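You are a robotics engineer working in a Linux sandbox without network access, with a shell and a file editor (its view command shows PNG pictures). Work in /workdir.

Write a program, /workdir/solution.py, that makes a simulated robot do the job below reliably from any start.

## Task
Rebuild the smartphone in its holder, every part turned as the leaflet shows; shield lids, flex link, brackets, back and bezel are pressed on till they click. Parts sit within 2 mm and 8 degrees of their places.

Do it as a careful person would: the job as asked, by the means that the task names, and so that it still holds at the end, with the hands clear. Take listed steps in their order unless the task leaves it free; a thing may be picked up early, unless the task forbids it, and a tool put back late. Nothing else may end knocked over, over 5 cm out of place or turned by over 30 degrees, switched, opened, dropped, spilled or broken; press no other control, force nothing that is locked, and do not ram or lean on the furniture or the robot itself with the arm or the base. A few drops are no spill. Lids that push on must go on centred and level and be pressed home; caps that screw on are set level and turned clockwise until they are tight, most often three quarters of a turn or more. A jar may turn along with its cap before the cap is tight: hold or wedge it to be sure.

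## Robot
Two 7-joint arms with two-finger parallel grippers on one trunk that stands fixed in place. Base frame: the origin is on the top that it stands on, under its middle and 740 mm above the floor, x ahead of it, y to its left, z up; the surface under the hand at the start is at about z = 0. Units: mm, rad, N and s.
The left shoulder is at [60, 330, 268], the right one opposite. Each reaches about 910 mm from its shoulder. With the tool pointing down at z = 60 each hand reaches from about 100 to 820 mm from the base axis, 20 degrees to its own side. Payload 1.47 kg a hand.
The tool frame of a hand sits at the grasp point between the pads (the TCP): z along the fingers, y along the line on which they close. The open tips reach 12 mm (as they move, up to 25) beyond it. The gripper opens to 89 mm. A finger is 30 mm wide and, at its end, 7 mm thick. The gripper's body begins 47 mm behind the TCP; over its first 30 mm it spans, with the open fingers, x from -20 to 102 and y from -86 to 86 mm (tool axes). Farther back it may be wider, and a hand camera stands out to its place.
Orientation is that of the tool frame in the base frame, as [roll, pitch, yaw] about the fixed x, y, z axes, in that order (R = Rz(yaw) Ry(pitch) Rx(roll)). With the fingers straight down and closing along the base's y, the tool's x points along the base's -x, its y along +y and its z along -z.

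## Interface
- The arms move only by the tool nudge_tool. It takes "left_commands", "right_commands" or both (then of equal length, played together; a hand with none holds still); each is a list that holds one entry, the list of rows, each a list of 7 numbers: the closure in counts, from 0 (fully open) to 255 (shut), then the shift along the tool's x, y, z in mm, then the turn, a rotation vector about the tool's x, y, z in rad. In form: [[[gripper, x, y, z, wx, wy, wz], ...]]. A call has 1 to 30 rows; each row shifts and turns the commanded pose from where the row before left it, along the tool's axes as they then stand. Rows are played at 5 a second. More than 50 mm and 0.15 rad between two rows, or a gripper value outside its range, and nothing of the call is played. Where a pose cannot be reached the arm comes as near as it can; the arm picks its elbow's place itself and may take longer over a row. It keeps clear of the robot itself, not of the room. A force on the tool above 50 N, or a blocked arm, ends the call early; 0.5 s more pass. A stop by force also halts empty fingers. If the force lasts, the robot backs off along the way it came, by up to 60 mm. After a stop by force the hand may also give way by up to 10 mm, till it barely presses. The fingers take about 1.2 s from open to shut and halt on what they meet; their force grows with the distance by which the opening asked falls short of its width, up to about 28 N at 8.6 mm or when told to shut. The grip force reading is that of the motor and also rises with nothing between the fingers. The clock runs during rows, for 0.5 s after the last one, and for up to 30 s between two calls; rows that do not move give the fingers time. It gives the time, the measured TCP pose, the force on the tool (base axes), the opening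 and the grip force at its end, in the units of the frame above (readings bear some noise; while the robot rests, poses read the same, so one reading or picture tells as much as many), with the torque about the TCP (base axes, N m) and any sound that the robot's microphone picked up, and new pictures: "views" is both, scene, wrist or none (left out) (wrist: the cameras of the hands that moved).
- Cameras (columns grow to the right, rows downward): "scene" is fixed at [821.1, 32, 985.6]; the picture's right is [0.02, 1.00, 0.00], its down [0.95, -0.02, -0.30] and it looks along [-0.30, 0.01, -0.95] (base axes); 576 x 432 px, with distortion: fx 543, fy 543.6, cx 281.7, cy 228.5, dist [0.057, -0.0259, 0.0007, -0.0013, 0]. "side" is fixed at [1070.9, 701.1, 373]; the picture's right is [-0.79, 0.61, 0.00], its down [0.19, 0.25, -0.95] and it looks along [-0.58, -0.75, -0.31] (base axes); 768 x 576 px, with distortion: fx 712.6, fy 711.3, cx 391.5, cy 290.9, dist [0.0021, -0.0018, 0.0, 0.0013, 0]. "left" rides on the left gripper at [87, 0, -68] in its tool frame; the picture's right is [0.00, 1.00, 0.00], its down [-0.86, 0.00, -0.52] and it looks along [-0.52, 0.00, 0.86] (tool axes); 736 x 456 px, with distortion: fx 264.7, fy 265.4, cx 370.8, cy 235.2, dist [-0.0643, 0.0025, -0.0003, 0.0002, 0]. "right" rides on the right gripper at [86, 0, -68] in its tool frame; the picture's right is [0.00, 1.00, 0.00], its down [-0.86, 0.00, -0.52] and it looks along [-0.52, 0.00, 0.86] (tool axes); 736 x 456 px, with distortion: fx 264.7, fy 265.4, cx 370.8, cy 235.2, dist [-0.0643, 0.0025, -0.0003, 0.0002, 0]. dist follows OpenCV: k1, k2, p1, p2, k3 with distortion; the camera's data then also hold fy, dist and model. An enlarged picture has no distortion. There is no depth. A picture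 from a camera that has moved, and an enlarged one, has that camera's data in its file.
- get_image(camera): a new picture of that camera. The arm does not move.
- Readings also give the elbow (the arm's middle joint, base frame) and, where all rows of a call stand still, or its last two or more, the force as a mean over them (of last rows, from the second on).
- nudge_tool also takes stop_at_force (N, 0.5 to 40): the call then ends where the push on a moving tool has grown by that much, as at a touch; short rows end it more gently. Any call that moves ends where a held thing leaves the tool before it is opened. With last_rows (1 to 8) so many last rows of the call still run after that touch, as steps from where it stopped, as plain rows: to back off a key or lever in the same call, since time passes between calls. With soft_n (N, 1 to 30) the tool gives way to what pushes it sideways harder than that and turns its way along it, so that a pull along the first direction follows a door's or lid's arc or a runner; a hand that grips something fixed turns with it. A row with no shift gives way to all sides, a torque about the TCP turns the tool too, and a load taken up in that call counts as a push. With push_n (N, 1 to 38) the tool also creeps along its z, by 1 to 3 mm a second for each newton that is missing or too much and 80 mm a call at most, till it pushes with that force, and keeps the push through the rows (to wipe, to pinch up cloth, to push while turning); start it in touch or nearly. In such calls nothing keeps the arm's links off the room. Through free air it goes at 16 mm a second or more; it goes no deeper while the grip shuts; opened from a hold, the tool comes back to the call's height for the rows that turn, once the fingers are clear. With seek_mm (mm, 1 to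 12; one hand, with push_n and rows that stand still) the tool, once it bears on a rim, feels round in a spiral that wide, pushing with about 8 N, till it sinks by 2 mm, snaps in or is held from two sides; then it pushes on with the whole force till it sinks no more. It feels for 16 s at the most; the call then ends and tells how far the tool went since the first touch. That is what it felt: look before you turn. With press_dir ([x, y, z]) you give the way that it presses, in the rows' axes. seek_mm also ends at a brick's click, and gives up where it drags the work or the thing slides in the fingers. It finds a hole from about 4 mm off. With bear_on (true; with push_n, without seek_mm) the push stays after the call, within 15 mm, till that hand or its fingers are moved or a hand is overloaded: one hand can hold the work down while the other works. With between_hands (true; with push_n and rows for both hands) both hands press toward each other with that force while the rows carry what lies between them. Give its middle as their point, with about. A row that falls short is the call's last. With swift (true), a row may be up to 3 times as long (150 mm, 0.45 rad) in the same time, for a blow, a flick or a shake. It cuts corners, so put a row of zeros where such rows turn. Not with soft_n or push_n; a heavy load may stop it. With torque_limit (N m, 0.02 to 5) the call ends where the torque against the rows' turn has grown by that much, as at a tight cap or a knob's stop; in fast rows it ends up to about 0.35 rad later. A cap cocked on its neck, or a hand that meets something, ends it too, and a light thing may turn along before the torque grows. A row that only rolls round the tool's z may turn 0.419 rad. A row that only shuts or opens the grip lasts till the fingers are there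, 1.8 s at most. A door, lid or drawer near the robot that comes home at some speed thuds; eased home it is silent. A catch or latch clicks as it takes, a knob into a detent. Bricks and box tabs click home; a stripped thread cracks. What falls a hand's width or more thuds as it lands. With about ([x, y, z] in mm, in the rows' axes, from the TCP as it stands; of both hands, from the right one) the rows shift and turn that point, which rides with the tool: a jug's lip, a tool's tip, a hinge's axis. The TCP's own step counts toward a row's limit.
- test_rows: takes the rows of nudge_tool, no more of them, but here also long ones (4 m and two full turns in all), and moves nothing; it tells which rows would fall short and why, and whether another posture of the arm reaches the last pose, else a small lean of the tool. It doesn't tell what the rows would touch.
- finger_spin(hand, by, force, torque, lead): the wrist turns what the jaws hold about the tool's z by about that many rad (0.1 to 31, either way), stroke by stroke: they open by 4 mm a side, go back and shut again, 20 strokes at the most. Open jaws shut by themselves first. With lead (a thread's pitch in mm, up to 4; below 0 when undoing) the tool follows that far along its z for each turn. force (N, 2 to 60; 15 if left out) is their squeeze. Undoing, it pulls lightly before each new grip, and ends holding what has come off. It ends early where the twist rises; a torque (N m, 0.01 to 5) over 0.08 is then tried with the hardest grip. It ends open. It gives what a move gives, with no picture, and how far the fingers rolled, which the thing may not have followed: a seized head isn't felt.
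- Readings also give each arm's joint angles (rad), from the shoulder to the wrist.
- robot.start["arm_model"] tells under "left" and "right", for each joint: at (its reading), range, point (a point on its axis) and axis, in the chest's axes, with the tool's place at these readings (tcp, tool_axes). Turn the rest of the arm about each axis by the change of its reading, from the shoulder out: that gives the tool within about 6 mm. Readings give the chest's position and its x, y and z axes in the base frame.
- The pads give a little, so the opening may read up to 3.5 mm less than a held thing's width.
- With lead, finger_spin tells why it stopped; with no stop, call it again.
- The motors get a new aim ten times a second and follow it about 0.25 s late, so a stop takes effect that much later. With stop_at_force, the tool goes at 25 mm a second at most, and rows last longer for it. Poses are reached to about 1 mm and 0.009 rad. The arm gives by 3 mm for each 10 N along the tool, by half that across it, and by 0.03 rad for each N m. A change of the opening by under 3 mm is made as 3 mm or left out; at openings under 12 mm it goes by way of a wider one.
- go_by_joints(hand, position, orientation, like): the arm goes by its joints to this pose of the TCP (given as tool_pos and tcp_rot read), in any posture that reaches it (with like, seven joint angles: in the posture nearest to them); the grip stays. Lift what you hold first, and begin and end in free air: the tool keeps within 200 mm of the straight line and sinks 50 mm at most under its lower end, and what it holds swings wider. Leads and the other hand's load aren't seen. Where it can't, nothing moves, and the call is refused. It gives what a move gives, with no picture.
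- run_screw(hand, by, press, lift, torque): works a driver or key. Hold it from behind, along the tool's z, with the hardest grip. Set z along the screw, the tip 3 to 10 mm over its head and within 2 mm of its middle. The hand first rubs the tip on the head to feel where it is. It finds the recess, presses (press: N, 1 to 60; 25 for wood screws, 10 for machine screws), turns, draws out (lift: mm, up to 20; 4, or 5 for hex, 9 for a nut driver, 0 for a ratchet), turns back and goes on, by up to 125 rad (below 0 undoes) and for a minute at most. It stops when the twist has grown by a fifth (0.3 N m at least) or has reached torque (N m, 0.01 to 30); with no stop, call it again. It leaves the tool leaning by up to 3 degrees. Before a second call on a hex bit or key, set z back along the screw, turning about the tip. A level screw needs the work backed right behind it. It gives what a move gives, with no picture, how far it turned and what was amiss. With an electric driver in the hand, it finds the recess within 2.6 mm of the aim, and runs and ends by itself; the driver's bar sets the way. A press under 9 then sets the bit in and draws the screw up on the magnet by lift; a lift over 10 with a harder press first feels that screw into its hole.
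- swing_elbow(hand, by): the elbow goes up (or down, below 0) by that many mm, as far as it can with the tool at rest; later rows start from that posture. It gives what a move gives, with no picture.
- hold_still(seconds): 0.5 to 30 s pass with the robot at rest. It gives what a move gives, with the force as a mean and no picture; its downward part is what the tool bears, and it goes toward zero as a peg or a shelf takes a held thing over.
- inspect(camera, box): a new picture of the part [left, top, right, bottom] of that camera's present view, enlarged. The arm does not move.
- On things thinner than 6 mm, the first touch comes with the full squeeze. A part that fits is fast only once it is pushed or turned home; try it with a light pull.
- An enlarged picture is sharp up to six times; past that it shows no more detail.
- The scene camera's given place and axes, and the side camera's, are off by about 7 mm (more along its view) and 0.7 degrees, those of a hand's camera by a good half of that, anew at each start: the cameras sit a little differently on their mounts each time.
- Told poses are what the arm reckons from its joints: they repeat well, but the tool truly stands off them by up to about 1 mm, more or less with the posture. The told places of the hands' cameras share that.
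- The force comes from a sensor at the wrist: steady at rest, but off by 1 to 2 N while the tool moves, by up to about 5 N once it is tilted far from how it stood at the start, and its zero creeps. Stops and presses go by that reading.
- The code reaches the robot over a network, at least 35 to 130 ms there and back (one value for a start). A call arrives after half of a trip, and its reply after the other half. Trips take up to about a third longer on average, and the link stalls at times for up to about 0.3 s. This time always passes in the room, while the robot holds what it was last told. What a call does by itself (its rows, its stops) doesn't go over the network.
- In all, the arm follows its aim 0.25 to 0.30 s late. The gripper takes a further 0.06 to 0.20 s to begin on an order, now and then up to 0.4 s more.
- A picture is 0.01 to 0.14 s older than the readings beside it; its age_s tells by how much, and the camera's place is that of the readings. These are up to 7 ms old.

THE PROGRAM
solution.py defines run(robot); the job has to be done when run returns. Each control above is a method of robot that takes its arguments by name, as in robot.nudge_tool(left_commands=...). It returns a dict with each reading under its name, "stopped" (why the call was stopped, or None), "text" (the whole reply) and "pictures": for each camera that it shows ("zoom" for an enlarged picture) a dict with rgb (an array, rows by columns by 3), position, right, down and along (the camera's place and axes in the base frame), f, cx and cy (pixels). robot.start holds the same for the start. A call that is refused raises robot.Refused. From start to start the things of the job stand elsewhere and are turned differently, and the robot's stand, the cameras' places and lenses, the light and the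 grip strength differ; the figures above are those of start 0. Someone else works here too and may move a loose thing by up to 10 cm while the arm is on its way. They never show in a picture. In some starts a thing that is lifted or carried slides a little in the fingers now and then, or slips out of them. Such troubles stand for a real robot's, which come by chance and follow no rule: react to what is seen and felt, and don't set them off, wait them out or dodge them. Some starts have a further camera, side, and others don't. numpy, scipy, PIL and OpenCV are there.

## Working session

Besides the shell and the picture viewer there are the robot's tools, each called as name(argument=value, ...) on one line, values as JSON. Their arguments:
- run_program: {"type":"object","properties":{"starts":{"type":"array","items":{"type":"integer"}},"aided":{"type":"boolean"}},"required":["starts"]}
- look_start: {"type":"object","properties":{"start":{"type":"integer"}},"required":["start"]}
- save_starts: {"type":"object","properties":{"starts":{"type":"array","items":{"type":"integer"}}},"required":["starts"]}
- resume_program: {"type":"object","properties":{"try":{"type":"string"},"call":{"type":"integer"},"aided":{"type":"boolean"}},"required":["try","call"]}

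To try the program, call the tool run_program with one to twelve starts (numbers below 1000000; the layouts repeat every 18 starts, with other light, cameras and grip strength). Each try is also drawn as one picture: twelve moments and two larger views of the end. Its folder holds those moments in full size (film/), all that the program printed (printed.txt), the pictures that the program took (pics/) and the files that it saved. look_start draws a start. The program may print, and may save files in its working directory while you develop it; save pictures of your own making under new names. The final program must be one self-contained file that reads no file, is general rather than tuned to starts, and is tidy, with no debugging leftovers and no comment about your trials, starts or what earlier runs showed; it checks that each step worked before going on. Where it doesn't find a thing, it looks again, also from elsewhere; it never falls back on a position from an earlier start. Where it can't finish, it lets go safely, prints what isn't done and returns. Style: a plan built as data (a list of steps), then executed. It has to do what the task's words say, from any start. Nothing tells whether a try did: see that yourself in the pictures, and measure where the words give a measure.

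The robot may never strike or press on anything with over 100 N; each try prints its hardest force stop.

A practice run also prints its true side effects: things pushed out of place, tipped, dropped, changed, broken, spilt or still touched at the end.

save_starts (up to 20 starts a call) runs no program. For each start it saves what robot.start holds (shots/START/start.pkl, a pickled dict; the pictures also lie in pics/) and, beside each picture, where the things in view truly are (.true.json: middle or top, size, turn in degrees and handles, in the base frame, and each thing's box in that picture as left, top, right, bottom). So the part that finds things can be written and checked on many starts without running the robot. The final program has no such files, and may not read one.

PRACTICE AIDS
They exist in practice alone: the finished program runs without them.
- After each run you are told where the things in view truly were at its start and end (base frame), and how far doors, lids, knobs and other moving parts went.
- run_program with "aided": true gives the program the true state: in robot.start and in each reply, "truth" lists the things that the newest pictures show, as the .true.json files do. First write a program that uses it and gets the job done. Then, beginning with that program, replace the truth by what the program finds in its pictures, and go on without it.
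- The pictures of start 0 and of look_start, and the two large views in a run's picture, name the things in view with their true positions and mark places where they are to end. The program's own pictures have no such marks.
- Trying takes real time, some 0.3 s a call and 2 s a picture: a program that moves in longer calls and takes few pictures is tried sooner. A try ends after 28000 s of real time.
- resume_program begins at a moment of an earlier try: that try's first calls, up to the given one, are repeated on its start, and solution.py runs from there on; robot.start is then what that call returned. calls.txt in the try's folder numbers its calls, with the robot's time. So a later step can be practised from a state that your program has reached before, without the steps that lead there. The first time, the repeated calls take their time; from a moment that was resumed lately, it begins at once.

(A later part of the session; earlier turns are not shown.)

```bash
cd /workdir; cat src/a_geom.py src/b_model.py
```

```text
"""Rebuild the smartphone in its holder, step by step as the leaflet shows."""
import itertools
from dataclasses import dataclass, field

import cv2
import numpy as np
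from scipy.spatial.transform import Rotation

# ---------------------------------------------------------------- geometry

X, Y, Z = np.eye(3)


def unit(v):
    return v / np.maximum(np.linalg.norm(v, axis=-1, keepdims=True), 1e-12)


def turn(rotvec):
    return cv2.Rodrigues(np.asarray(rotvec, float))[0]


def rotvec_of(R):
    return Rotation.from_matrix(R).as_rotvec()


def wrap(angle, period=2 * np.pi):
    return (angle + period / 2) % period - period / 2


class Pose:
    """A rigid placement: axes R and origin p."""

    def __init__(self, p=(0, 0, 0), R=np.eye(3)):
        self.p, self.R = np.array(p, float), np.array(R, float)

    def __matmul__(self, other):
        return Pose(self.p + self.R @ other.p, self.R @ other.R)

    def __call__(self, points):
        return np.asarray(points, float) @ self.R.T + self.p

    @property
    def inv(self):
        return Pose(-self.R.T @ self.p, self.R.T)

    @property
    def yaw(self):
        return np.arctan2(self.R[1, 0], self.R[0, 0])

    @property
    def tilt(self):
        return np.arccos(np.clip(self.R[2, 2], -1, 1))

    def moved(self, shift, rotvec=(0, 0, 0)):
        """Shifted and turned about its own origin, both in the outer axes."""
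        return Pose(self.p + shift, turn(rotvec) @ self.R)


def flat(x, y, z, yaw=0.0):
    return Pose((x, y, z), turn(yaw * Z))


@dataclass
class Block:
    """An oriented box that hides things or stands in the way."""
    pose: Pose
    half: np.ndarray

    def corners(self):
        return self.pose(np.array(list(itertools.product((-1, 1), repeat=3))) * self.half)

    def crossed(self, points, eye, margin=0.0):
        """Which of the lines from the points to the eye pass through the box."""
        local = self.pose.inv
        a = local(points)
        d = local(eye) - a
        d[np.abs(d) < 1e-9] = 1e-9
        t = np.stack([(s * (self.half + margin) - a) / d for s in (-1, 1)])
        enter, leave = t.min(0).max(1), t.max(0).min(1)
        return (enter < leave) & (leave > 0) & (enter < 1)

    def gap(self, other):
        """The widest separation of two boxes; below zero where they overlap."""
        A, B = self.pose.R.T, other.pose.R.T
        cross = np.cross(A[:, None], B[None]).reshape(-1, 3)
        axes = np.vstack([A, B, unit(cross[np.linalg.norm(cross, axis=1) > 1e-3])])
        reach = np.abs(axes @ A.T) @ self.half + np.abs(axes @ B.T) @ other.half
        return float(np.max(np.abs(axes @ (other.pose.p - self.pose.p)) - reach))


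def block(pose, lo, hi):
    lo, hi = np.array(lo, float), np.array(hi, float)
    return Block(pose @ Pose((lo + hi) / 2), np.abs(hi - lo) / 2)


class View:
    """An undistorted picture with the place of its camera and the boxes that stand before it."""

    def __init__(self, picture, mount=Pose(), zoom=1.0):
        u, _, v = np.linalg.svd(np.column_stack([picture[k] for k in ("right", "down", "along")]))
        self.told = Pose(picture["position"], u @ v)
        self.told_f = picture["f"]
        self.centre = np.array([picture["cx"], picture["cy"]])
        self.rgb = cv2.GaussianBlur(np.asarray(picture["rgb"], np.float32), (0, 0), 0.7)
        self.size = np.array(self.rgb.shape[1::-1])
        self.blocks = []
        self.correct(mount, zoom)

    def correct(self, mount, zoom):
        self.pose, self.f = self.told @ mount, self.told_f * zoom

    def project(self, points):
        q = (points - self.pose.p) @ self.pose.R
        return self.centre + self.f * q[..., :2] / np.maximum(q[..., 2:], 1.0)

    def on_plane(self, pixels, z):
        q = (np.atleast_2d(pixels) - self.centre) / self.f
        d = np.column_stack([q, np.ones(len(q))]) @ self.pose.R.T
        return self.pose.p + d * (z - self.pose.p[2]) / np.minimum(d[:, 2:], -1e-3)

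    def pixels_per_mm(self, point):
        return self.f / max((point - self.pose.p) @ self.pose.R[:, 2], 1.0)

    def inside(self, pixels, border=4):
        return np.all((pixels > border) & (pixels < self.size - 1 - border), axis=-1)

    def sees(self, points, blocks=(), margin=0.4):
        seen = self.inside(self.project(points))
        for b in (*self.blocks, *blocks):
            seen &= ~b.crossed(points, self.pose.p, margin)
        return seen

    def hidden(self, pixels):
        """Which pixels show the boxes that stand before the camera."""
        mask = np.zeros(self.size[::-1], np.uint8)
        for b in self.blocks:
            outline = cv2.convexHull(np.clip(self.project(b.corners()), -9999, 9999).astype(np.int32))
            cv2.fillConvexPoly(mask, outline, 1)
        cells = np.clip(pixels, 0, self.size - 1).astype(int)
        return cv2.dilate(mask, np.ones((9, 9)))[cells[..., 1], cells[..., 0]] > 0

    def sample(self, pixels):
        shape = pixels.shape[:-1]
        grid = pixels.reshape(shape[0], -1, 2).astype(np.float32)
        out = cv2.remap(self.rgb, grid, None, cv2.INTER_LINEAR, borderMode=cv2.BORDER_REPLICATE)
        return out.reshape(*shape, 3)


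# ---------------------------------------------------------------- shapes and their edges

@dataclass
class Box:
    """A solid piece of a thing; bevel is the radius of its edges, corner that of its outline."""
    x: float
    y: float
    w: float
    h: float
    z0: float
    z1: float
    colour: str = None
    bevel: float = 0.0
    corner: float = 0.0
    outline: bool = True


@dataclass
class Mark:
    """A flat patch on top of a thing: a rectangle, or a disc of diameter w where h is None."""
    x: float
    y: float
    w: float
    h: float
    z: float
    colour: str = None
    sides: str = "+x-x+y-y"

    def holds(self, points, margin):
        d = np.abs(points[:, :2] - (self.x, self.y))
        if self.h is None:
            return np.hypot(*d.T) < self.w / 2 + margin
        return np.all(d < np.array([self.w, self.h]) / 2 + margin, axis=1)


def spread(length, step):
    count = max(2, int(round(length / step)))
    return ((np.arange(count) + 0.5) / count - 0.5) * length


class Shape:
    """The edges and colours by which a thing is recognised. Its origin is the middle of its underside."""

    def __init__(self, *pieces, step=None):
        self.boxes = [p for p in pieces if isinstance(p, Box)]
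        self.marks = [p for p in pieces if isinstance(p, Mark)]
        lo = np.min([(b.x - b.w / 2, b.y - b.h / 2, b.z0) for b in self.boxes], axis=0)
        hi = np.max([(b.x + b.w / 2, b.y + b.h / 2, b.z1) for b in self.boxes], axis=0)
        self.size, self.middle = hi - lo, (hi + lo) / 2
        self.radius = np.hypot(*self.size[:2]) / 2
        step = step or float(np.clip(self.radius / 14, 0.7, 2.0))
        rows = []
        for index, piece in enumerate(pieces):
            edges = self._box_edges if isinstance(piece, Box) else self._mark_edges
            rows += [np.hstack([*row, index]) for row in edges(piece, step)]
        rows = np.array(rows)
        self.point, self.along, self.face_a, self.face_b = (rows[:, i:i + 3] for i in (0, 3, 6, 9))
        self.bevel, self.is_mark, self.piece = rows[:, 12], rows[:, 13] > 0, rows[:, 14].astype(int)
        self.pieces = pieces

    @staticmethod
    def _box_edges(box, step):
        if not box.outline:
            return
        middle = np.array([box.x, box.y, (box.z0 + box.z1) / 2])
        half = np.array([box.w, box.h, box.z1 - box.z0]) / 2
        corner = max(box.corner, box.bevel)
        for k, (i, j) in enumerate(((1, 2), (0, 2), (0, 1))):
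            radius, end = (corner, box.bevel) if k == 2 else (box.bevel, corner)
            length = 2 * (half[k] - end) - 0.6
            if length < 1.0:
                continue
            for si, sj in itertools.product((-1, 1), repeat=2):
                a, b, along = si * np.eye(3)[i], sj * np.eye(3)[j], np.eye(3)[k]
                base = middle + a * (half[i] - radius) + b * (half[j] - radius)
                for t in spread(length, step):
                    yield base + t * along, along, a, b, radius, 0

    @staticmethod
    def _mark_edges(mark, step):
        middle = np.array([mark.x, mark.y, mark.z])
        if mark.h is None:
            for angle in spread(2 * np.pi, min(2 * step / mark.w, 1.0)):
                out = np.array([np.cos(angle), np.sin(angle), 0])
                yield middle + out * mark.w / 2, np.cross(Z, out), Z, out, 0, 1
            return
        for name, out, depth, length in (("+x", X, mark.w, mark.h), ("-x", -X, mark.w, mark.h),
                                         ("+y", Y, mark.h, mark.w), ("-y", -Y, mark.h, mark.w)):
            if name in mark.sides:
                for t in spread(length - min(1.0, length / 3), step):
                    yield middle + out * depth / 2 + t * np.cross(Z, out), np.cross(Z, out), Z, out, 0, 1

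    def blocks(self, pose):
        return [block(pose, (b.x - b.w / 2, b.y - b.h / 2, b.z0), (b.x + b.w / 2, b.y + b.h / 2, b.z1))
                for b in self.boxes]

    def contour(self, eye):
        """Index, place and outward direction of the edge points that show from an eye in the shape's axes."""
        sight = unit(eye - self.point)
        a, b = np.sum(sight * self.face_a, 1), np.sum(sight * self.face_b, 1)
        shown = np.where(self.is_mark, a > 0.2, a * b < 0)
        out = unit(np.cross(self.along, sight))
        out *= np.sign(np.sum(out * (self.face_b + self.face_a * ~self.is_mark[:, None]), 1))[:, None]
        points = self.point + out * self.bevel[:, None]
        if len(self.boxes) > 1:
            for own, box in zip(self.blocks(Pose()), self.boxes):
                if box.outline or box.colour:
                    shown &= ~own.crossed(points + 0.3 * (sight + out), eye, -0.1) | (
                        self.piece == self.pieces.index(box))
        index = np.flatnonzero(shown)
        return index, points[index], out[index]


@dataclass
class Edges:
    """Edge points of a shape and where a view shows them."""
    view: View
    index: np.ndarray
    points: np.ndarray
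    normals: np.ndarray
    found: np.ndarray
    weight: np.ndarray

    def misses(self, pose):
        return np.sum((self.view.project(pose(self.points)) - self.found) * self.normals, 1)


def find_edges(view, shape, pose, reach, blocks=()):
    """Look across every visible edge of the shape, up to reach pixels away, for the step in colour."""
    index, points, out = shape.contour(pose.inv(view.pose.p))
    seen = view.sees(pose(points), blocks)
    index, points, out = index[seen], points[seen], out[seen]
    pixels = view.project(pose(points))
    if not len(index):
        return Edges(view, index, points, pixels, pixels, np.zeros(0))
    along = unit(view.project(pose(points + 0.1 * shape.along[index])) - pixels)
    normals = along[:, ::-1] * (1, -1)
    normals *= np.sign(np.sum((view.project(pose(points + out)) - pixels) * normals, 1))[:, None]
    t = np.arange(-np.ceil(reach) - 1.5, np.ceil(reach) + 1.6, 0.5)
    line = pixels[:, None] + normals[:, None] * t[:, None]
    profile = sum(view.sample(line + k * along[:, None]) for k in (-2, -1, 0, 1, 2)) / 5
    slope = np.linalg.norm(profile[:, 3:] - profile[:, :-3], axis=2)
    t = (t[3:] + t[:-3]) / 2
    left, peak, right = slope[:, :-2], slope[:, 1:-1], slope[:, 2:]
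    merit = np.where((peak >= left) & (peak >= right), np.sqrt(peak) * np.exp(-0.5 * (t[1:-1] / reach) ** 2), 0)
    row, k = np.arange(len(index)), merit.argmax(1)
    left, peak, right = left[row, k], peak[row, k], right[row, k]
    shift = t[1:-1][k] + 0.5 * np.clip(0.5 * (left - right) / np.minimum(left - 2 * peak + right, -1e-6), -1, 1)
    weight = np.clip((peak - 3) / 9, 0, 1) * (merit[row, k] > 0)
    return Edges(view, index, points, normals, pixels + normals * shift[:, None], weight)


def solve(misses, x, weight, prior, scale, rounds=2):
    """Robust least squares: misses(x) in pixels, with prior(x) in standard deviations."""
    for _ in range(rounds):
        def both(y):
            return np.concatenate([misses(y), prior(y)])
        r = both(x)
        J = np.column_stack([(both(x + 1e-5 * e) - r) / 1e-5 for e in np.eye(len(x))])
        step, w = np.zeros(len(x)), np.ones(len(r))
        for _ in range(5):
            w[:len(weight)] = weight / (1 + ((r + J @ step)[:len(weight)] / scale) ** 2) / scale ** 2 / 4
            step = -np.linalg.solve(J.T @ (J * w[:, None]) + 1e-9 * np.eye(len(x)), J.T @ (w * r))
        x = x + step
    return x


def fit(views, shape, pose, slack=(3, 3, 3, 0.1, 0.1, 0.2), reaches=(6, 3, 2, 1.5), blocks=(), rest=None):
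    """The pose at which the shape's edges match the views, and the share of them that do.

    slack tells how far (mm, rad, outer axes) the answer may stray from rest, the expected pose.
    """
    rest = rest or pose
    middle = Pose(shape.middle)

    def placed(x):
        return (rest @ middle).moved(x[:3], x[3:]) @ middle.inv

    x = np.concatenate([pose(shape.middle) - rest(shape.middle), rotvec_of(pose.R @ rest.R.T)])
    for reach in reaches:
        edges = [find_edges(v, shape, placed(x), reach, blocks) for v in views]
        weight = np.concatenate([e.weight * np.where(shape.is_mark[e.index], 1, 0.4) for e in edges])
        if len(weight) < 8:
            return pose, 0.0
        x = solve(lambda y: np.concatenate([e.misses(placed(y)) for e in edges]), x, weight,
                  lambda y: y / slack, reach / 3, rounds=1)
    pose = placed(x)
    return pose, float(np.mean(np.concatenate([e.weight * (np.abs(e.misses(pose)) < 1.1) for e in edges])))
```

```bash
cd /workdir; cat src/c_parts.py src/d_arm.py src/e_sight.py
```

```text
# ---------------------------------------------------------------- the phone, as the leaflet shows it
# Places are in the frame's axes: x to the right, y to the top end, z up from the frame's face.

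POCKET_DEPTH, PLAY, BOARD_TOP, GUIDE_HEIGHT = 2.2, 0.25, 3.2, 2.1
SIGNS = (-1, 1)


@dataclass(eq=False)
class Part:
    """A part with its seat; body is the box that the fingers take, turns the ways round that look alike."""
    name: str
    shape: Shape
    seat: tuple
    turns: int = 2
    clicks: bool = False
    body: Box = None
    foot: tuple = None

    def __post_init__(self):
        self.body = self.body or self.shape.boxes[0]
        self.foot = self.foot or (self.body.w, self.body.h)

    def seats(self, frame):
        return [frame @ flat(*self.seat, 2 * np.pi * k / self.turns) for k in range(self.turns)]

    def seat_for(self, frame, pose):
        return min(self.seats(frame), key=lambda seat: abs(wrap(seat.yaw - pose.yaw)))


def guide(x, y, w, h, z, height=GUIDE_HEIGHT, colour=None):
    return Box(x, y, w, h, z, z + height, colour, outline=False)


def corner_guides(x, y, w, h, z, height=GUIDE_HEIGHT, colour=None):
    return [piece for i in SIGNS for j in SIGNS for piece in (
        guide(x + i * (w / 2 + 1), y + j * (h / 2 - 0.6), 1.4, 4.4, z, height, colour),
        guide(x + i * (w / 2 - 0.6), y + j * (h / 2 + 1), 4.4, 1.4, z, height, colour))]


def socket(y):
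    return [Mark(0, y, 10.05, 2.6, BOARD_TOP + 0.1, "gold"),
            *(guide(i * 6.5, y, 1.4, 7, BOARD_TOP, colour="black") for i in SIGNS)]


def module(name, x, y, w, h, height, colour, *marks):
    shape = Shape(Box(0, 0, w, h, 0, height, colour, bevel=0.85), *marks)
    return Part(name, shape, (x, y, -POCKET_DEPTH), turns=4 if w == h else 2)


def board(name, x, y, w, h, rim, colour, *pieces):
    shape = Shape(Box(0, 0, w + 2 * rim, h + 2 * rim, POCKET_DEPTH, BOARD_TOP, colour, bevel=0.3, corner=1.3),
                  Box(0, 0, w, h, 0, POCKET_DEPTH, outline=False), *pieces)
    return Part(name, shape, (x, y, -POCKET_DEPTH), turns=1, foot=(w, h))


def lid(name, x, w, h, colour):
    shape = Shape(Box(0, 0, w, h, 0, 3, colour, bevel=0.6),
                  *(Mark(i * (w / 2 - 3), j * (h / 2 - 3), 1.2, None, 3.05) for i in SIGNS for j in SIGNS))
    return Part(name, shape, (x, 39, BOARD_TOP - POCKET_DEPTH), clicks=True)


def bracket(name, y, h, colour):
    shape = Shape(Box(0, 0, 59.4, h, 4.4, 5.4, colour, bevel=0.2),
                  *(Box(i * 28.7, 0, 2, h, 0, 4.4, colour, bevel=0.2) for i in SIGNS))
    return Part(name, shape, (0, y, 0), clicks=True, body=Box(0, 0, 59.4, h, 0, 5.4))


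EARPIECE = module("earpiece", 20.5, 59, 12, 9, 5, "white", Mark(0, 0, 8.05, 5.05, 5.1, "black"))
FRONT_CAMERA = module("front camera", 8, 59, 8, 10, 6, "black", Mark(0, 0, 5.05, 6.05, 6.1, "copper"))
WIDE_CAMERA = module("wide camera", -4.5, 59, 12, 12, 5.5, "gold", Box(0, 0, 7, 7, 5.5, 6.8, outline=False),
                     Mark(0, 0, 9, None, 6.3, "black"), Mark(0, 0, 4.2, None, 6.8, "navy"))
MAIN_CAMERA = module("main camera", -20, 59, 14, 14, 5.5, "silver", Box(0, 0, 9, 9, 5.5, 6.8, outline=False),
                     Mark(0, 0, 11, None, 6.3, "black"), Mark(0, 0, 5.2, None, 6.8, "navy"))
CHARGING_BOARD = board("charging board", 0, -57, 20, 14, 1, "navy", *socket(4),
                       Box(0, -5.5, 8.9, 6.9, BOARD_TOP, 6, "silver", bevel=0.9))
JACK = module("headphone jack", 19, -57, 9, 16, 6, "blue", Mark(0, 0, 3.05, 12.05, 6.1, "gold"))
RINGER = module("ringer", -20, -57, 13, 16, 6, "black", Mark(0, 0, 9.05, 11.05, 6.1, "silver"))
VIBRATOR = module("vibration unit", 23, -35, 10, 13, 5, "silver", Mark(0, 0, 10, 3.05, 5.1, "red", "+y-y"))
ANTENNA = module("antenna", 23, -14.5, 8, 20, 5, "purple", Mark(0, 0, 2.05, 16.05, 5.1, "gold"))
FINGERPRINT = module("fingerprint sensor", 23, 6, 11, 11, 5, "gold", Mark(0, 0, 8, None, 5.1, "black"))
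MAIN_BOARD = board("main board", 0, 34, 50, 26, 2, "green", *socket(-10.5),
                   Mark(-13, 5, 14.05, 9.05, BOARD_TOP + 0.1, "black"),
                   Mark(14, 5, 9.05, 7.05, BOARD_TOP + 0.1, "black"),
                   *corner_guides(-13, 5, 20, 13, BOARD_TOP, colour="gold"),
                   *corner_guides(14, 5, 15, 11, BOARD_TOP, colour="gold"))
BATTERY = Part("battery", Shape(Box(0, 0, 42, 60, 0, 5, "black", bevel=0.8), Mark(0, 26.5, 42, 7, 5.1, "gold", "-y")),
               (-6, -15, -POCKET_DEPTH), turns=1)
FLEX = Part("flex link", Shape(*(Box(0, i * 38.25, 11, 7, 0, 3, "black", bevel=0.4) for i in SIGNS),
                               *(Mark(0, i * 38.25, 9.05, 5.05, 3.1, "silver") for i in SIGNS),
                               Box(0, 0, 9, 69.5, 2.5, 2.9, outline=False), Mark(0, 0, 9, 69.5, 2.9, "copper", "+x-x")),
            (0, -14.75, BOARD_TOP - POCKET_DEPTH), clicks=True, body=Box(0, 0, 11, 83.5, 0, 3))
SMALL_LID = lid("small shield lid", 14, 15, 11, "copper")
LARGE_LID = lid("large shield lid", -13, 20, 13, "silver")
BLACK_BRACKET = bracket("black bracket", -53, 14, "black")
SILVER_BRACKET = bracket("silver bracket", 23.5, 8.6, "silver")
BACK = Part("back", Shape(Box(0, 0, 64, 140, 0, 6.7, "teal", bevel=0.5, corner=2.5),
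                          Mark(-20, 59, 11, None, 6.75, "black"), Mark(-4.5, 59, 8.9, None, 6.75, "black"),
                          Mark(23, 6, 9, None, 6.75), *corner_guides(-12.25, 59, 33, 17, 6.7, 1.4)),
            (0, 0, 0), turns=1, clicks=True)
BEZEL = Part("bezel", Shape(Box(0, 0, 33, 17, 0, 2.6, "black", bevel=0.5, corner=3),
                            *(Mark(i * 7.75, 0, d, None, z, colour) for i in SIGNS
                              for d, z, colour in ((11.1, 2.6, "silver"), (7.8, 3.0, "black")))),
             (-12.25, 59, 6.7), clicks=True)

LEAFLET = [
    (EARPIECE, FRONT_CAMERA, WIDE_CAMERA, MAIN_CAMERA),
    (CHARGING_BOARD, JACK, RINGER),
    (VIBRATOR, ANTENNA, FINGERPRINT),
    (MAIN_BOARD,),
    (BATTERY,),
    (FLEX, SMALL_LID, LARGE_LID),
    (BLACK_BRACKET, SILVER_BRACKET),
    (BACK,),
    (BEZEL,),
]
PARTS = [part for panel in LEAFLET for part in panel]

FRAME = Shape(
    Box(0, 0, 64, 140, -6, 0, outline=False),
    Box(0, 0, 110, 190, -26.5, -14, outline=False),
    *(Box(0, i * 76, 39, 12, -14, -1, outline=False) for i in SIGNS),
    Box(0, -91, 16, 18, -14, 2, outline=False),
    *(guide(i * 30, y, 1.4, 4, 0) for i in SIGNS for y in (48, -43)),
    *(guide(i * 12, j * 68, 3.2, 1.4, 0) for i in SIGNS for j in SIGNS),
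    *(Mark(*p.seat[:2], p.foot[0] + 2 * PLAY, p.foot[1] + 2 * PLAY, 0) for p in PARTS if not p.clicks),
    step=1.5)


# ---------------------------------------------------------------- an arm and its hand

DOWN = np.diag([-1.0, 1.0, -1.0])
FULL_WIDTH, WRIST_LENGTH, REACH = 88.8, 247.0, 705.0
ANGLE_STEP = np.radians(0.5)


def tip_length(width):
    """How far the finger tips reach beyond the TCP; the fingers swing on 55 mm links."""
    return np.sqrt(55 ** 2 - (width / 2 - 8.94) ** 2) - 30.04


def upright(x, y, z, yaw, pitch=0.0):
    """A tool pose with the fingers down; at yaw 0 the camera is on the robot's side, and pitch lowers it."""
    return Pose((x, y, z), turn(yaw * Z) @ DOWN @ turn(-pitch * Y))


def heading(tool):
    return np.arctan2(-tool.R[0, 1], tool.R[1, 1])


def finger_blocks(tool, width, spread_by=0.0):
    """The fingers as boxes; spread_by adds the room that they need to open that much farther."""
    tip, wide = tip_length(width), spread_by / 2
    return [block(tool, (-x, s * (width / 2 + y0), tip - z0), (x, s * (width / 2 + y1 + wide), tip - z1))
            for s in SIGNS for x, y0, y1, z0, z1 in ((15, 0, 7, 0, 45), (8, 7, 13, 7.5, 45), (12, 0, 28, 40, 70))]


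def nearest_on(line, pose):
    """The pose on a chain of rows that is nearest to the given one."""
    between = [a.moved(t * (b.p - a.p), t * rotvec_of(b.R @ a.R.T))
               for a, b in zip(line, line[1:]) for t in np.linspace(0, 1, 41)]
    return min(between, key=lambda q: np.linalg.norm(q.p - pose.p) + 30 * np.linalg.norm(q.R - pose.R))


class Arm:
    """One arm: keeps the commanded pose, turns goals into rows, and takes pictures with the hand's camera."""

    def __init__(self, robot, side):
        self.robot, self.side, self.reply = robot, side, robot.start
        self.shoulder = np.add(robot.start["arm_model"][side]["point"][0], robot.start["chest position"])
        self.aim, self.closure = self.pose, 0
        picture = robot.start["pictures"][side]
        self.camera = self.pose.inv @ View(picture).told
        self.lens = picture
        self.mount, self.zoom, self.tip_error = Pose(), 1.0, 0.0
        self.heard = False

    def read(self, name):
        return np.array(self.reply[f"{self.side}_{name}"], float)

    @property
    def pose(self):
        return Pose(self.read("tool_pos"), Rotation.from_euler("xyz", self.read("tcp_rot")).as_matrix())

    @property
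    def width(self):
        return float(self.read("width"))

    def wrist(self, tool):
        """The last joint's angle that a tool pose needs with the elbow up."""
        dx, dy, _ = tool.p - self.shoulder
        return wrap(heading(tool) - np.arctan2(dy, dx) - np.pi)

    def stretch(self, tool):
        """By how many mm a tool pose lies beyond the arm's reach."""
        return np.linalg.norm(tool((0, 0, -WRIST_LENGTH)) - self.shoulder) - REACH

    def viewpoint(self, target, yaw, distance, slant, pitch=0.0):
        """A tool pose within reach whose camera sees the target, slant rad ahead of straight down."""
        tool = upright(0, 0, 0, yaw, pitch)
        sight = turn(yaw * Z) @ (np.sin(slant), 0, -np.cos(slant))
        tool = tool.moved(target - distance * sight - (tool @ self.camera).p)
        while self.stretch(tool) > -15:
            tool = tool.moved(5 * unit((self.shoulder - tool.p) * (1, 1, 0)))
        return tool

    def play(self, poses, still=1, **options):
        """Go through the poses, one row each; tells whether all of them were played."""
        poses = [*poses] or [self.aim]
        poses += poses[-1:] * still
        for i in range(0, len(poses), 30):
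            rows, line = [], [self.aim, *poses[i:i + 30]]
            for pose in poses[i:i + 30]:
                step, self.aim = self.aim.inv @ pose, pose
                rows.append([self.closure, *map(float, step.p), *map(float, rotvec_of(step.R))])
            self.reply = self.robot.nudge_tool(**{f"{self.side}_commands": [rows]}, **options)
            self.heard |= "click" in self.reply["text"].lower()
            if self.reply["stopped"]:
                self.aim = nearest_on(line, self.pose)
                return False
        return True

    def path(self, start, goal, stride=45.0):
        """Rows from start to goal; the tool turns the way round that the wrist allows."""
        spin = wrap(heading(goal) - heading(start))
        spin += 2 * np.pi * np.round((self.wrist(goal) - self.wrist(start) - spin) / (2 * np.pi))
        lean = rotvec_of((turn(spin * Z) @ start.R).T @ goal.R)
        count = int(np.ceil(max(np.linalg.norm(goal.p - start.p) / stride,
                                (abs(spin) + np.linalg.norm(lean)) / 0.14, 1e-3)))
        return [Pose(start.p + t * (goal.p - start.p), turn(t * spin * Z) @ start.R @ turn(t * lean))
                for t in np.arange(1, count + 1) / count]

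    def go(self, *goals, stride=45.0, still=1, **options):
        poses = []
        for start, goal in zip((self.aim, *goals), goals):
            poses += self.path(start, goal, stride)
        return self.play(poses, still, **options)

    def set_opening(self, width):
        """Takes effect with the next rows."""
        self.closure = int(np.clip(round(255 * (1 - width / FULL_WIDTH)), 0, 255))

    def look(self, points, margin=10.0):
        """An enlarged picture of the room around the points."""
        eye = self.pose @ self.camera @ self.mount
        q = eye.inv(np.atleast_2d(points))
        pixels = (self.lens["cx"], self.lens["cy"]) + self.lens["f"] * q[:, :2] / np.maximum(q[:, 2:], 10)
        size = np.array(self.lens["rgb"].shape[1::-1])
        need = np.ptp(pixels, axis=0) + 2 * margin * self.lens["f"] / max(q[:, 2].min(), 10)
        half = size / 2 * np.clip(np.max(need / size), 1 / 6, 1)
        middle = np.clip((pixels.min(0) + pixels.max(0)) / 2, half, size - half)
        box = [int(round(v)) for v in (*(middle - half), *(middle + half))]
        view = View(self.robot.inspect(camera=self.side, box=box)["pictures"]["zoom"], self.mount, self.zoom)
        view.tool = view.told @ self.camera.inv
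        view.blocks = finger_blocks(view.tool, self.width)
        return view


# ---------------------------------------------------------------- finding things in pictures

class Plan:
    """A square of a view, redrawn as seen from above on the level z, with the directions of its edges."""

    def __init__(self, view, middle, radius, z, pitch):
        self.view, self.middle, self.pitch = view, np.array([*middle[:2], z]), pitch
        self.count = int(radius / pitch)
        axis = (np.arange(-2 * self.count, 2 * self.count + 2) - 0.5) * pitch / 2
        points = self.middle + np.dstack([*np.meshgrid(axis, axis), np.zeros((len(axis),) * 2)])
        pixels = view.project(points)
        fine = np.sqrt(view.sample(pixels) + 10)
        image = cv2.GaussianBlur(cv2.resize(fine, None, fx=0.5, fy=0.5, interpolation=cv2.INTER_AREA), (0, 0), 0.6)
        gx, gy = (cv2.Sobel(image, cv2.CV_32F, *d, scale=1 / 8) for d in ((1, 0), (0, 1)))
        tensor = cv2.GaussianBlur(np.dstack([np.sum(gx * gx - gy * gy, 2), np.sum(2 * gx * gy, 2)]), (0, 0), 0.6)
        self.seen = view.inside(pixels[::2, ::2]) & ~view.hidden(pixels[::2, ::2])
        self.field = tensor * (self.seen / (np.linalg.norm(tensor, axis=2) + 0.06))[..., None].astype(np.float32)

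    def match(self, shape, pose):
        """How well the edges of the shape, turned and raised as in pose, suit each place of the square."""
        pose = pose.moved((self.middle - pose(shape.middle)) * (1, 1, 0))
        eye = self.view.pose.p
        index, points, _ = shape.contour(pose.inv(eye))
        ends = [pose(points + t * shape.along[index]) for t in (0, 0.1)]
        a, b = (eye + (e - eye) * (self.middle[2] - eye[2]) / (e[:, 2:] - eye[2]) for e in ends)
        angle = 2 * np.arctan2(*(b - a).T[1::-1])
        cells = np.round((a - self.middle)[:, :2] / self.pitch).astype(int)
        half = np.abs(cells).max(0)
        kernel = np.zeros((2 * half[1] + 1, 2 * half[0] + 1, 2), np.float32)
        np.add.at(kernel, tuple((cells + half).T[::-1]), -np.column_stack([np.cos(angle), np.sin(angle)]) / len(a))
        padded = cv2.copyMakeBorder(self.field, half[1], half[1], half[0], half[0], cv2.BORDER_CONSTANT)
        return cv2.matchTemplate(padded, kernel, cv2.TM_CCORR), pose

    def search(self, shape, poses, keep=3):
        """The best matches among the poses, shifted anywhere in the square, as (score, pose)."""
        found = []
        for pose in poses:
            scores, pose = self.match(shape, pose)
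            for _ in range(keep):
                _, score, _, cell = cv2.minMaxLoc(scores)
                found.append((score, pose.moved(np.array([*(np.array(cell) - self.count) * self.pitch, 0]))))
                cv2.circle(scores, cell, 5, -1, -1)
        return sorted(found, key=lambda item: -item[0])


def find_frame_near(view, guess):
    """The frame's pose as one view has it, whose camera may be a centimetre off its told place."""
    found = [Plan(view, guess.p, 100, guess.p[2] + dz, 1.0).search(FRAME, [guess.moved(dz * Z)], 1)[0]
             for dz in range(-12, 13, 3)]
    tries = sorted(found, key=lambda item: -item[0])[:3]
    return max((fit([view], FRAME, pose, (5, 5, 5, 0.02, 0.02, 0.05), (8, 5, 3, 2, 1.5)) for _, pose in tries),
               key=lambda item: item[1])


def calibrate(arm, frame):
    """Find where the hand's camera truly sits by looking at the frame from all round; gives the frame's pose."""
    outward = np.arctan2(*(frame.p - arm.shoulder)[1::-1])
    stations = [(-2.4, 0.3, 170), (-1.5, -0.35, 150), (-0.6, 0.0, 200), (0.3, 0.3, 170),
                (1.2, -0.35, 150), (2.2, 0.0, 160)]
    edges = []
    for wrist, pitch, distance in stations[::1 if arm.wrist(arm.aim) < 0 else -1]:
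        tool = arm.viewpoint(frame.p, outward + np.pi + wrist, distance, 0.25 + pitch, pitch)
        arm.go(tool, still=2)
        view = arm.look(FRAME.blocks(frame)[0].corners())
        seen, score = find_frame_near(view, frame)
        if score > 0.7:
            edges.append(find_edges(view, FRAME, seen, 1.5))
    if len(edges) < 4:
        return None

    def misses(x):
        for e in edges:
            e.view.correct(Pose(x[6:9], turn(x[9:12])), 1 + x[12])
        return np.concatenate([e.misses(frame.moved(x[:3] + own, x[3:6]))
                               for e, own in zip(edges, x[13:].reshape(-1, 3))])

    x = np.zeros(13 + 3 * len(edges))
    for scale in (5, 2, 0.5, 0.3):
        x = solve(misses, x, np.concatenate([e.weight for e in edges]),
                  lambda y: np.r_[y[6:9] / 10, y[12] / 0.003, y[13:] / 0.1], scale)
    arm.mount, arm.zoom = Pose(x[6:9], turn(x[9:12])), 1 + x[12]
    arm.debug = x, len(edges)
    return frame.moved(x[:3], x[3:6])
```

```bash
cd /workdir; cat x_base.py x_lib.py x_ins.py; cat dev.py dv.py lv.py
```

```text
import pickle,time
np.set_printoptions(precision=2,suppress=True,linewidth=150)
NAMES={'earpiece':EARPIECE,'front camera':FRONT_CAMERA,'wide camera':WIDE_CAMERA,'main camera':MAIN_CAMERA,'blue charging board':CHARGING_BOARD,'headphone jack':JACK,'ringer module':RINGER,'vibration unit':VIBRATOR,'antenna module':ANTENNA,'fingerprint sensor':FINGERPRINT,'green main board':MAIN_BOARD,'smartphone battery':BATTERY,'main flex link':FLEX,'small shield lid':SMALL_LID,'large shield lid':LARGE_LID}
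def truth(reply):
    out={}
    for t in reply['truth']:
        if t['name'] in NAMES: out[NAMES[t['name']]]=flat(*t['centre'][:2],t['foot_top_z'][0]+.4,np.radians(t['yaw']))
        elif 'frame' in t['name']: out['frame']=flat(*t['centre'][:2],30.4,np.radians(t['yaw']))
    return out
def fmt(p): return f'{p.p} {np.degrees(rotvec_of(p.R))}'
def park(a): a.go(a.aim.moved(Z*(200-a.aim.p[2])),upright(330,330*np.sign(a.shoulder[1]),250,np.sign(a.shoulder[1])*1.0))
LOG=[]
def keep(tag,v,**k):
    LOG.append(dict(tag=tag,rgb=np.clip(v.rgb,0,255).astype(np.uint8),pose=(v.pose.p,v.pose.R),f=v.f,centre=v.centre,tool=(v.tool.p,v.tool.R),**{n:(x.p,x.R) if isinstance(x,Pose) else x for n,x in k.items()}))
def lattice(arm,held,goal,part,dz=0,ntilt=3):
    T=arm.pose; P=T@held; best=None
    rv=rotvec_of(goal.R@P.R.T); base=np.round(rv/ANGLE_STEP); w,h=part.foot
    C=np.array([(i*w/2,j*h/2,0) for i in SIGNS for j in SIGNS])
    for i in range(-ntilt,ntilt+1):
      for j in range(-ntilt,ntilt+1):
        for k in (-1,0,1):
            r=(base+(i,j,k))*ANGLE_STEP; Q=T.moved(0,r)@held; d=np.round(goal.p-Q.p); d[2]=dz
            e=goal.inv(Q(C)+d)-C; err=np.abs(e[:,:2]).max(); c=err+0.15*np.ptp(e[:,2])
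            if best is None or c<best[0]: best=(c,err,d,r)
    return best
def err(P,goal,part):
    w,h=part.foot; C=np.array([(i*w/2,j*h/2,0) for i in SIGNS for j in SIGNS]); e=goal.inv(P(C))-C
    return np.abs(e[:,:2]).max()
def find(a,part,guess,k):
    b=part.body; W=(b.h,b.w)[k%2]
    t=upright(*guess.p[:2],guess.p[2]+b.z1+tip_length(W-1),guess.yaw+k*np.pi/2); C=part.shape.blocks(guess)[0].corners(); V=[]
    a.go(a.aim.moved(Z*max(0,90-a.aim.p[2])),a.viewpoint(guess.p,heading(t),140,0.05),still=2); V.append(a.look(C,12))
    a.go(t.moved(35*Z),still=2); V.append(a.look(C,12))
    c=Plan(V[0],guess.p,6+part.shape.radius,guess.p[2]+b.z1,.4).search(part.shape,[guess],1)[0][1]
    return fit(V,part.shape,c,(3,3,3,.01,.01,.2))
def align(a,H,top,part,h=1.0,tol=.08,n=6):
    for i in range(n):
        P=a.pose@H; dz=np.round(h-(P.p[2]-top.p[2])); c,e,d,r=lattice(a,H,top,part,dz)
        if err(P,top,part)<max(tol,e+.03) and dz==0: break
        a.play([a.aim.moved(d,r)],still=2)
    return i
def pick(a,part,P,k,depth,under=2,off=0,touch=True,pitch=0):
    b=part.body; W=(b.h,b.w)[k%2]; a.set_opening(W+5)
    P,s=find(a,part,P,k); t=upright(*P.p[:2],P.p[2]+tip_length(W+5),P.yaw+k*np.pi/2); t=t.moved(t.R[:,0]*off)
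    a.go(t.moved((b.z1+4)*Z))
    if touch:
        a.go(t.moved(-3*Z),stride=2,stop_at_force=2.5,still=0); a.go(a.aim.moved(-Z),still=2); z=a.pose.p[2]-tip_length(a.width); print('  mat',round(z-P.p[2],2),a.read('force')); P=P.moved((z+.03-P.p[2])*Z)
        a.go(a.aim.moved(2*Z),still=1)
    for i in range(3):
        d=P.p[2]+b.z1-(a.pose.p[2]-tip_length(W))
        if abs(d-depth)<.6: break
        a.go(a.aim.moved(np.round(d-depth)*Z),stride=3,still=2)
    T0=a.pose; v=a.look(part.shape.blocks(P)[0].corners(),12); P1,s=fit([v],part.shape,P,(1,1,.02,.003,.003,.05)); H0=v.tool.inv@P1
    a.set_opening(W-under); a.play([],still=0); a.play([],still=2); print(f'  pick {part.name} depth {d:.2f} w {a.width} f {a.read("grip_force")} up {a.pose.p[2]-T0.p[2]:.2f} dx {(P1.p-P.p)}')
    a.go(a.aim.moved(10*Z),still=2); H=Pose(H0.p*(1,0,1),turn(-wrap(H0.yaw,np.pi/2)*Z)@H0.R)
    v=a.look(part.shape.blocks(a.pose@H)[0].corners(),12); P1,s=fit([v],part.shape,v.tool@H,(1,1,.05,.03,.03,.03),(12,6,3,2,1.5)); H1=v.tool.inv@P1; keep('held',v,part=part.name,P=P1)
    print('  held',H1.p-H.p,'turn',np.degrees(rotvec_of(H1.R@H.R.T)),round(s,2),'w',a.width); return H1,W
def measure(a,part,H,F0,others=(),zs=.05):
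    v=a.look(part.shape.blocks(a.pose@H)[0].corners(),28)
    P1,s=fit([v],part.shape,v.tool@H,(1,1,zs,.03,.03,.03),(6,3,2,1.5))
    f,s2=fit([v],FRAME,F0,(1,1,.3,.001,.001,.003),(6,3,2,1.5),[*others,*part.shape.blocks(P1)]); keep('over',v,part=part.name,P=P1,F=f)
    return v.tool.inv@P1,f,s,s2
LOG=[]
def keep(tag,v,**k):
    LOG.append(dict(tag=tag,rgb=np.clip(v.rgb,0,255).astype(np.uint8),pose=(v.pose.p,v.pose.R),f=v.f,centre=v.centre,tool=(v.tool.p,v.tool.R),**{n:(x.p,x.R) if isinstance(x,Pose) else x for n,x in k.items()}))
def lattice(arm,held,goal,part,dz=0,ntilt=3):
    T=arm.pose; P=T@held; best=None
    rv=rotvec_of(goal.R@P.R.T); base=np.round(rv/ANGLE_STEP); w,h=part.foot
    C=np.array([(i*w/2,j*h/2,0) for i in SIGNS for j in SIGNS])
    for i in range(-ntilt,ntilt+1):
      for j in range(-ntilt,ntilt+1):
        for k in (-1,0,1):
            r=(base+(i,j,k))*ANGLE_STEP; Q=T.moved(0,r)@held; d=np.round(goal.p-Q.p); d[2]=dz
            e=goal.inv(Q(C)+d)-C; err=np.abs(e[:,:2]).max(); c=err+0.15*np.ptp(e[:,2])
            if best is None or c<best[0]: best=(c,err,d,r)
    return best
def err(P,goal,part):
    w,h=part.foot; C=np.array([(i*w/2,j*h/2,0) for i in SIGNS for j in SIGNS]); e=goal.inv(P(C))-C
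    return np.abs(e[:,:2]).max()
def one(a,F,part,guess,k,off,depth,placed):
    b=part.body; W=(b.h,b.w)[k%2]; print('==',part.name,'W',W)
    def tool_for(P,k): 
        y=P.yaw+k*np.pi/2; t=upright(*P.p[:2],P.p[2]+b.z1-depth+tip_length(W-1),y); return t
    a.set_opening(W+6)
    best=None
    for kk in (k,k+2):
        for seat in part.seats(F)[::max(1,part.turns//2)]:
            t=tool_for(guess,kk); t2=tool_for(seat,kk); c=max(abs(a.wrist(t)),abs(a.wrist(t2)))
            if best is None or c<best[0]: best=(c,kk,seat)
    _,k,seat=best; shift=seat.inv.R@F.R@np.array([*off,0])
    t=tool_for(guess,k); C=part.shape.blocks(guess)[0].corners(); V=[]
    a.go(a.aim.moved(Z*max(0,100-a.aim.p[2])),a.viewpoint(guess.p,heading(t),140,0.05),still=2); V.append(a.look(C,12))
    a.go(t.moved(35*Z),still=2); V.append(a.look(C,12))
    c=Plan(V[0],guess.p,6+part.shape.radius,guess.p[2]+b.z1,.4).search(part.shape,[guess],1)[0][1]
    P,s=fit(V,part.shape,c,(3,3,3,.01,.01,.2)); print(' rest',fmt(P),round(s,2))
    t=tool_for(P,k).moved(P.R@shift); a.go(t.moved(8*Z)); ok=a.go(t,stride=3,stop_at_force=4,still=2)
    v=a.look(C,12); P1,s=fit([v],part.shape,P,(1,1,.1,.005,.005,.05)); keep('open',v,part=part.name,P=P1)
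    H0=v.tool.inv@P; print(' open: stereo',H0.p,'own',(v.tool.inv@P1).p,round(s,2),'depth',round(tip_length(W-1)-(H0.p[2]-b.z1),2),ok)
    a.set_opening(0); a.play([],still=2); print(' shut w',a.width,'f',a.read('grip_force'),a.read('force'),'tool moved',a.pose.p-v.tool.p)
    a.go(a.aim.moved(10*Z),still=2)
    H=Pose(H0.p*(1,0,1),turn(-wrap(H0.yaw,np.pi/2)*Z)@H0.R)
    v=a.look(part.shape.blocks(a.pose@H)[0].corners(),12); P1,s=fit([v],part.shape,v.tool@H,(1,1,.05,.03,.03,.03),(12,6,3,2,1.5)); H1=v.tool.inv@P1; keep('held',v,part=part.name,P=P1)
    print(' held',H1.p,'turn',np.degrees(rotvec_of(H1.R@H.R.T)),round(s,2),'w',a.width); H=H1
    if s<.4: a.set_opening(W+6); a.play([]); return
    rim=2.2 if not part.clicks else 2.1
    top=seat.moved(rim*Z); tt=top.moved(4*Z)@H.inv
    a.go(a.aim.moved(Z*(80-a.aim.p[2])),tt.moved(12*Z),tt,still=2)
    others=[bl for p,ps in placed.items() for bl in p.shape.blocks(ps)]
    def measure(H,F0,zs=.05):
        v=a.look(part.shape.blocks(a.pose@H)[0].corners(),28)
        P1,s=fit([v],part.shape,v.tool@H,(1,1,zs,.03,.03,.03),(6,3,2,1.5))
        f,s2=fit([v],FRAME,F0,(1,1,.3,.001,.001,.003),(6,3,2,1.5),others+part.shape.blocks(P1)); keep('over',v,part=part.name,P=P1,F=f)
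        return v.tool.inv@P1,f,s,s2
    H1,f,s,s2=measure(H,F); print(' over: slip',H1.p-H.p,'frame',f.p-F.p,round(s,2),round(s2,2)); H=H1
    done=False
    for attempt in range(5):
        top=part.seat_for(f,a.pose@H).moved(rim*Z)
        for i in range(6):
            P=a.pose@H; dz=np.round(1.0-(P.p[2]-top.p[2])); c,e,d,r=lattice(a,H,top,part,dz)
            if err(P,top,part)<max(.1,e+.03) and dz==0: break
            a.play([a.aim.moved(d,r)],still=2)
        P=a.pose@H; print(' aligned in',i,(top.inv@P).p,np.degrees(rotvec_of(top.R.T@P.R)))
        for i in range(4):
            a.play([a.aim.moved(-Z)],still=2); P=a.pose@H; fz=a.read('force'); print('    ',(top.inv@P).p,fz,a.reply['stopped'] or '')
            if fz[2]>4: break
        if (top.inv@P).p[2]<-.8: done=True; break
        H1,f,s,s2=measure(H,f); P=a.pose@H1; top=part.seat_for(f,P).moved(rim*Z); q=top.inv@P; print(' touch',q.p,np.degrees(rotvec_of(q.R)),'slip',H1.p-H.p,round(s,2),round(s2,2))
        eye=(a.pose@a.camera@a.mount).p; P=P.moved((eye-P.p)/(eye-P.p)[2]*(-q.p[2]-.1)); H=a.pose.inv@P; print('   true err',(top.inv@P).p)
        a.play([a.aim.moved(3*Z)],still=2)
    a.set_opening(W+4); a.play([],still=2); a.go(a.aim.moved(Z*25),still=2)
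    v=a.look(part.shape.blocks(top)[0].corners(),25); f,s2=fit([v],FRAME,f,(1,1,.2,.001,.001,.003),blocks=others+part.shape.blocks(seat)); seat=part.seat_for(f,seat)
    P,s=fit([v],part.shape,seat,(1,1,1,.1,.1,.1),blocks=others); q=seat.inv@P; keep('after',v,part=part.name,P=P,F=f)
    print(' after',done,q.p,np.degrees(rotvec_of(q.R)),round(s,2),round(s2,2),'heard',a.heard); placed[part]=seat
def run(robot):
    T=truth(robot.start); L,R=[Arm(robot,s) for s in('left','right')]
    park(R); F=calibrate(L,T['frame']); placed={}
    try:
        for part,k,off,depth in ((EARPIECE,0,(9,0),2),(WIDE_CAMERA,0,(0,0),2),(MAIN_CAMERA,0,(-7,0),2),(CHARGING_BOARD,1,(0,6),2),(JACK,0,(9,0),2),(RINGER,0,(-8,0),2),(VIBRATOR,1,(0,8),2),(ANTENNA,1,(0,4),2)):
            robot.swing_elbow(hand='left',by=200); L.reply=robot.hold_still(seconds=.5); L.aim=L.pose
            one(L,F,part,T[part],k,off,depth,placed)
    finally: pickle.dump(LOG,open('log.pkl','wb'))
from lib0 import *
from scipy.optimize import least_squares
from scipy.ndimage import map_coordinates, gaussian_filter
def Rz(a): return Rot.from_euler('z',a).as_matrix()
def camR(p): 
    M=np.c_[p['right'],p['down'],p['along']]; u,_,v=np.linalg.svd(M); return u@v
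def corr(p,c):
    # c: translation (3) and rotvec (3) in camera axes, optional df,dcx,dcy
    q=dict(p); R=camR(p); q['position']=np.array(p['position'])+R@c[:3]; R=R@Rot.from_rotvec(c[3:6]).as_matrix()
    q['right'],q['down'],q['along']=R.T
    if len(c)>6: q['f']=p['f']*(1+c[6])
    return q
def ortho(p,T,R,ext,res,z=0):
    u=np.arange(ext[0],ext[1],res)+res/2; v=np.arange(ext[3],ext[2],-res)-res/2
    U,V=np.meshgrid(u,v); P=np.c_[U.ravel(),V.ravel(),np.full(U.size,z)]@R.T+T
    uv=project(p,P).astype(np.float32).reshape(U.shape+(2,))
    return cv2.remap(p['rgb'],uv[...,0],uv[...,1],cv2.INTER_CUBIC)
def grid(im,ext,res,step=10):
    im=im.copy()
    for x in np.arange(np.ceil(ext[0]/step)*step,ext[1],step):
        c=int((x-ext[0])/res); cv2.line(im,(c,0),(c,6),(255,255,0),1); cv2.putText(im,f'{x:.0f}',(c-8,18),0,.35,(255,255,0),1)
    for y in np.arange(np.ceil(ext[2]/step)*step,ext[3],step):
        c=int((ext[3]-y)/res); cv2.line(im,(0,c),(6,c),(255,255,0),1); cv2.putText(im,f'{y:.0f}',(8,c+4),0,.35,(255,255,0),1)
    return im
def show(name,im): cv2.imwrite('tmp/'+name+'.png',np.ascontiguousarray(im[...,::-1]))
def tile(ims,n):
    h=max(i.shape[0] for i in ims); w=max(i.shape[1] for i in ims)
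    ims=[np.pad(i,((0,h-i.shape[0]),(0,w-i.shape[1]),(0,0))) for i in ims]
    ims+= [np.zeros_like(ims[0])]*(-len(ims)%n)
    return np.vstack([np.hstack(ims[i:i+n]) for i in range(0,len(ims),n)])
def gray(p,s=0.7):
    if '_g' not in p: p['_g']=gaussian_filter(p['rgb'].astype(np.float32).mean(2),s)
    return p['_g']
def search(g,uv,n,rng,sign=0):
    t=np.arange(-rng-1,rng+1.01,.5)
    X=uv[:,None]+n[:,None]*t[None,:,None]
    tn=np.c_[-n[:,1],n[:,0]]
    prof=sum(map_coordinates(g,[X[...,1]+k*tn[:,1:2],X[...,0]+k*tn[:,0:1]],order=1,mode='nearest') for k in(-1.5,0,1.5))/3
    d=prof[:,2:]-prof[:,:-2]; d=np.abs(d) if np.isscalar(sign) and sign==0 else d*np.reshape(sign,(-1,1))
    k=np.argmax(d[:,1:-1],1)+1; i=np.arange(len(k)); a,b,c=d[i,k-1],d[i,k],d[i,k+1]
    off=t[1:-1][k]+.5*np.clip(.5*(a-c)/np.minimum(a-2*b+c,-1e-6),-1,1)
    return off,b
def gn(fun,x,iters=5,scale=.4,eps=1e-5,nprior=0):
    x=x.copy()
    for _ in range(iters):
        r=fun(x); J=np.stack([(fun(x+eps*e)-r)/eps for e in np.eye(len(x))],1)
        dx=np.zeros(len(x))
        for k in range(6):
            w=1/(1+((r+J@dx)/scale)**2) if k else 1/np.sqrt(1+(r/scale)**2)
            if nprior: w[-nprior:]=1
            dx=-np.linalg.solve(J.T@(J*w[:,None])+1e-9*np.eye(len(x)),J.T@(w*r))
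        x+=dx
    return x,fun(x)
from core import *
import pickle
from dev import show,tile,grid
def ortho(v,pose,ext,res,z=0):
    u=np.arange(ext[0],ext[1],res)+res/2; w=np.arange(ext[3],ext[2],-res)-res/2
    U,V=np.meshgrid(u,w); return np.clip(v.sample(v.project(pose(np.dstack([U,V,U*0+z])))),0,255).astype(np.uint8)
def draw(v,shape,pose,blocks=(),k=1,crop=None):
    im=cv2.resize(np.clip(v.rgb,0,255).astype(np.uint8),None,fx=k,fy=k,interpolation=cv2.INTER_CUBIC)
    e=find_edges(v,shape,pose,2,blocks); uv=v.project(pose(e.points))
    for q,m,w in zip(uv,e.misses(pose),e.weight):
        cv2.circle(im,tuple(np.round(((q+.5)*k-.5)*16).astype(int)),16,(0,255,0) if abs(m)<1.1 and w>.3 else (255,0,255),-1,cv2.LINE_AA,4)
    if crop and len(uv):
        lo=np.maximum((uv.min(0)*k-crop).astype(int),0); hi=(uv.max(0)*k+crop).astype(int); im=im[lo[1]:hi[1],lo[0]:hi[0]]
    return im
CAL={h:(Pose(p,R),z) for h,(p,R,z) in pickle.load(open('tmp/cal0.pkl','rb')).items()}
def views0(tag,low=None):
    A=pickle.load(open('runs/007_start0/log.pkl','rb'))
    if low: A+=[z for z in pickle.load(open('runs/008_start0/log.pkl','rb')) if z['tag']==low]
    return [View(z,*CAL[z['hand']]) for z in A if z['tag'] in (tag,low)]
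from dv import *
import sys
BY={p.name:p for p in PARTS}
def mk(z):
    v=View.__new__(View); v.pose=Pose(*z['pose']); v.f=z['f']; v.centre=z['centre']; v.rgb=z['rgb'].astype(np.float32); v.size=np.array(v.rgb.shape[1::-1]); v.blocks=[]; v.tool=Pose(*z['tool']); return v
def sheet(run,sel,n=4,fx=.6,name='a',over=True,gamma=.7):
    A=pickle.load(open(run+'/log.pkl','rb')); ims=[]
    for i,z in enumerate(A):
        if not sel(i,z): continue
        v=mk(z); im=draw(v,BY[z['part']].shape,Pose(*z['P'])) if over and 'P' in z else z['rgb']
        im=(255*(im/255)**gamma).astype(np.uint8); cv2.putText(im,f"{i} {z['tag']} {z.get('part','')}",(5,25),0,.9,(255,0,0),2); ims.append(im)
    show(name,cv2.resize(tile(ims,n),None,fx=fx,fy=fx,interpolation=cv2.INTER_AREA))
```

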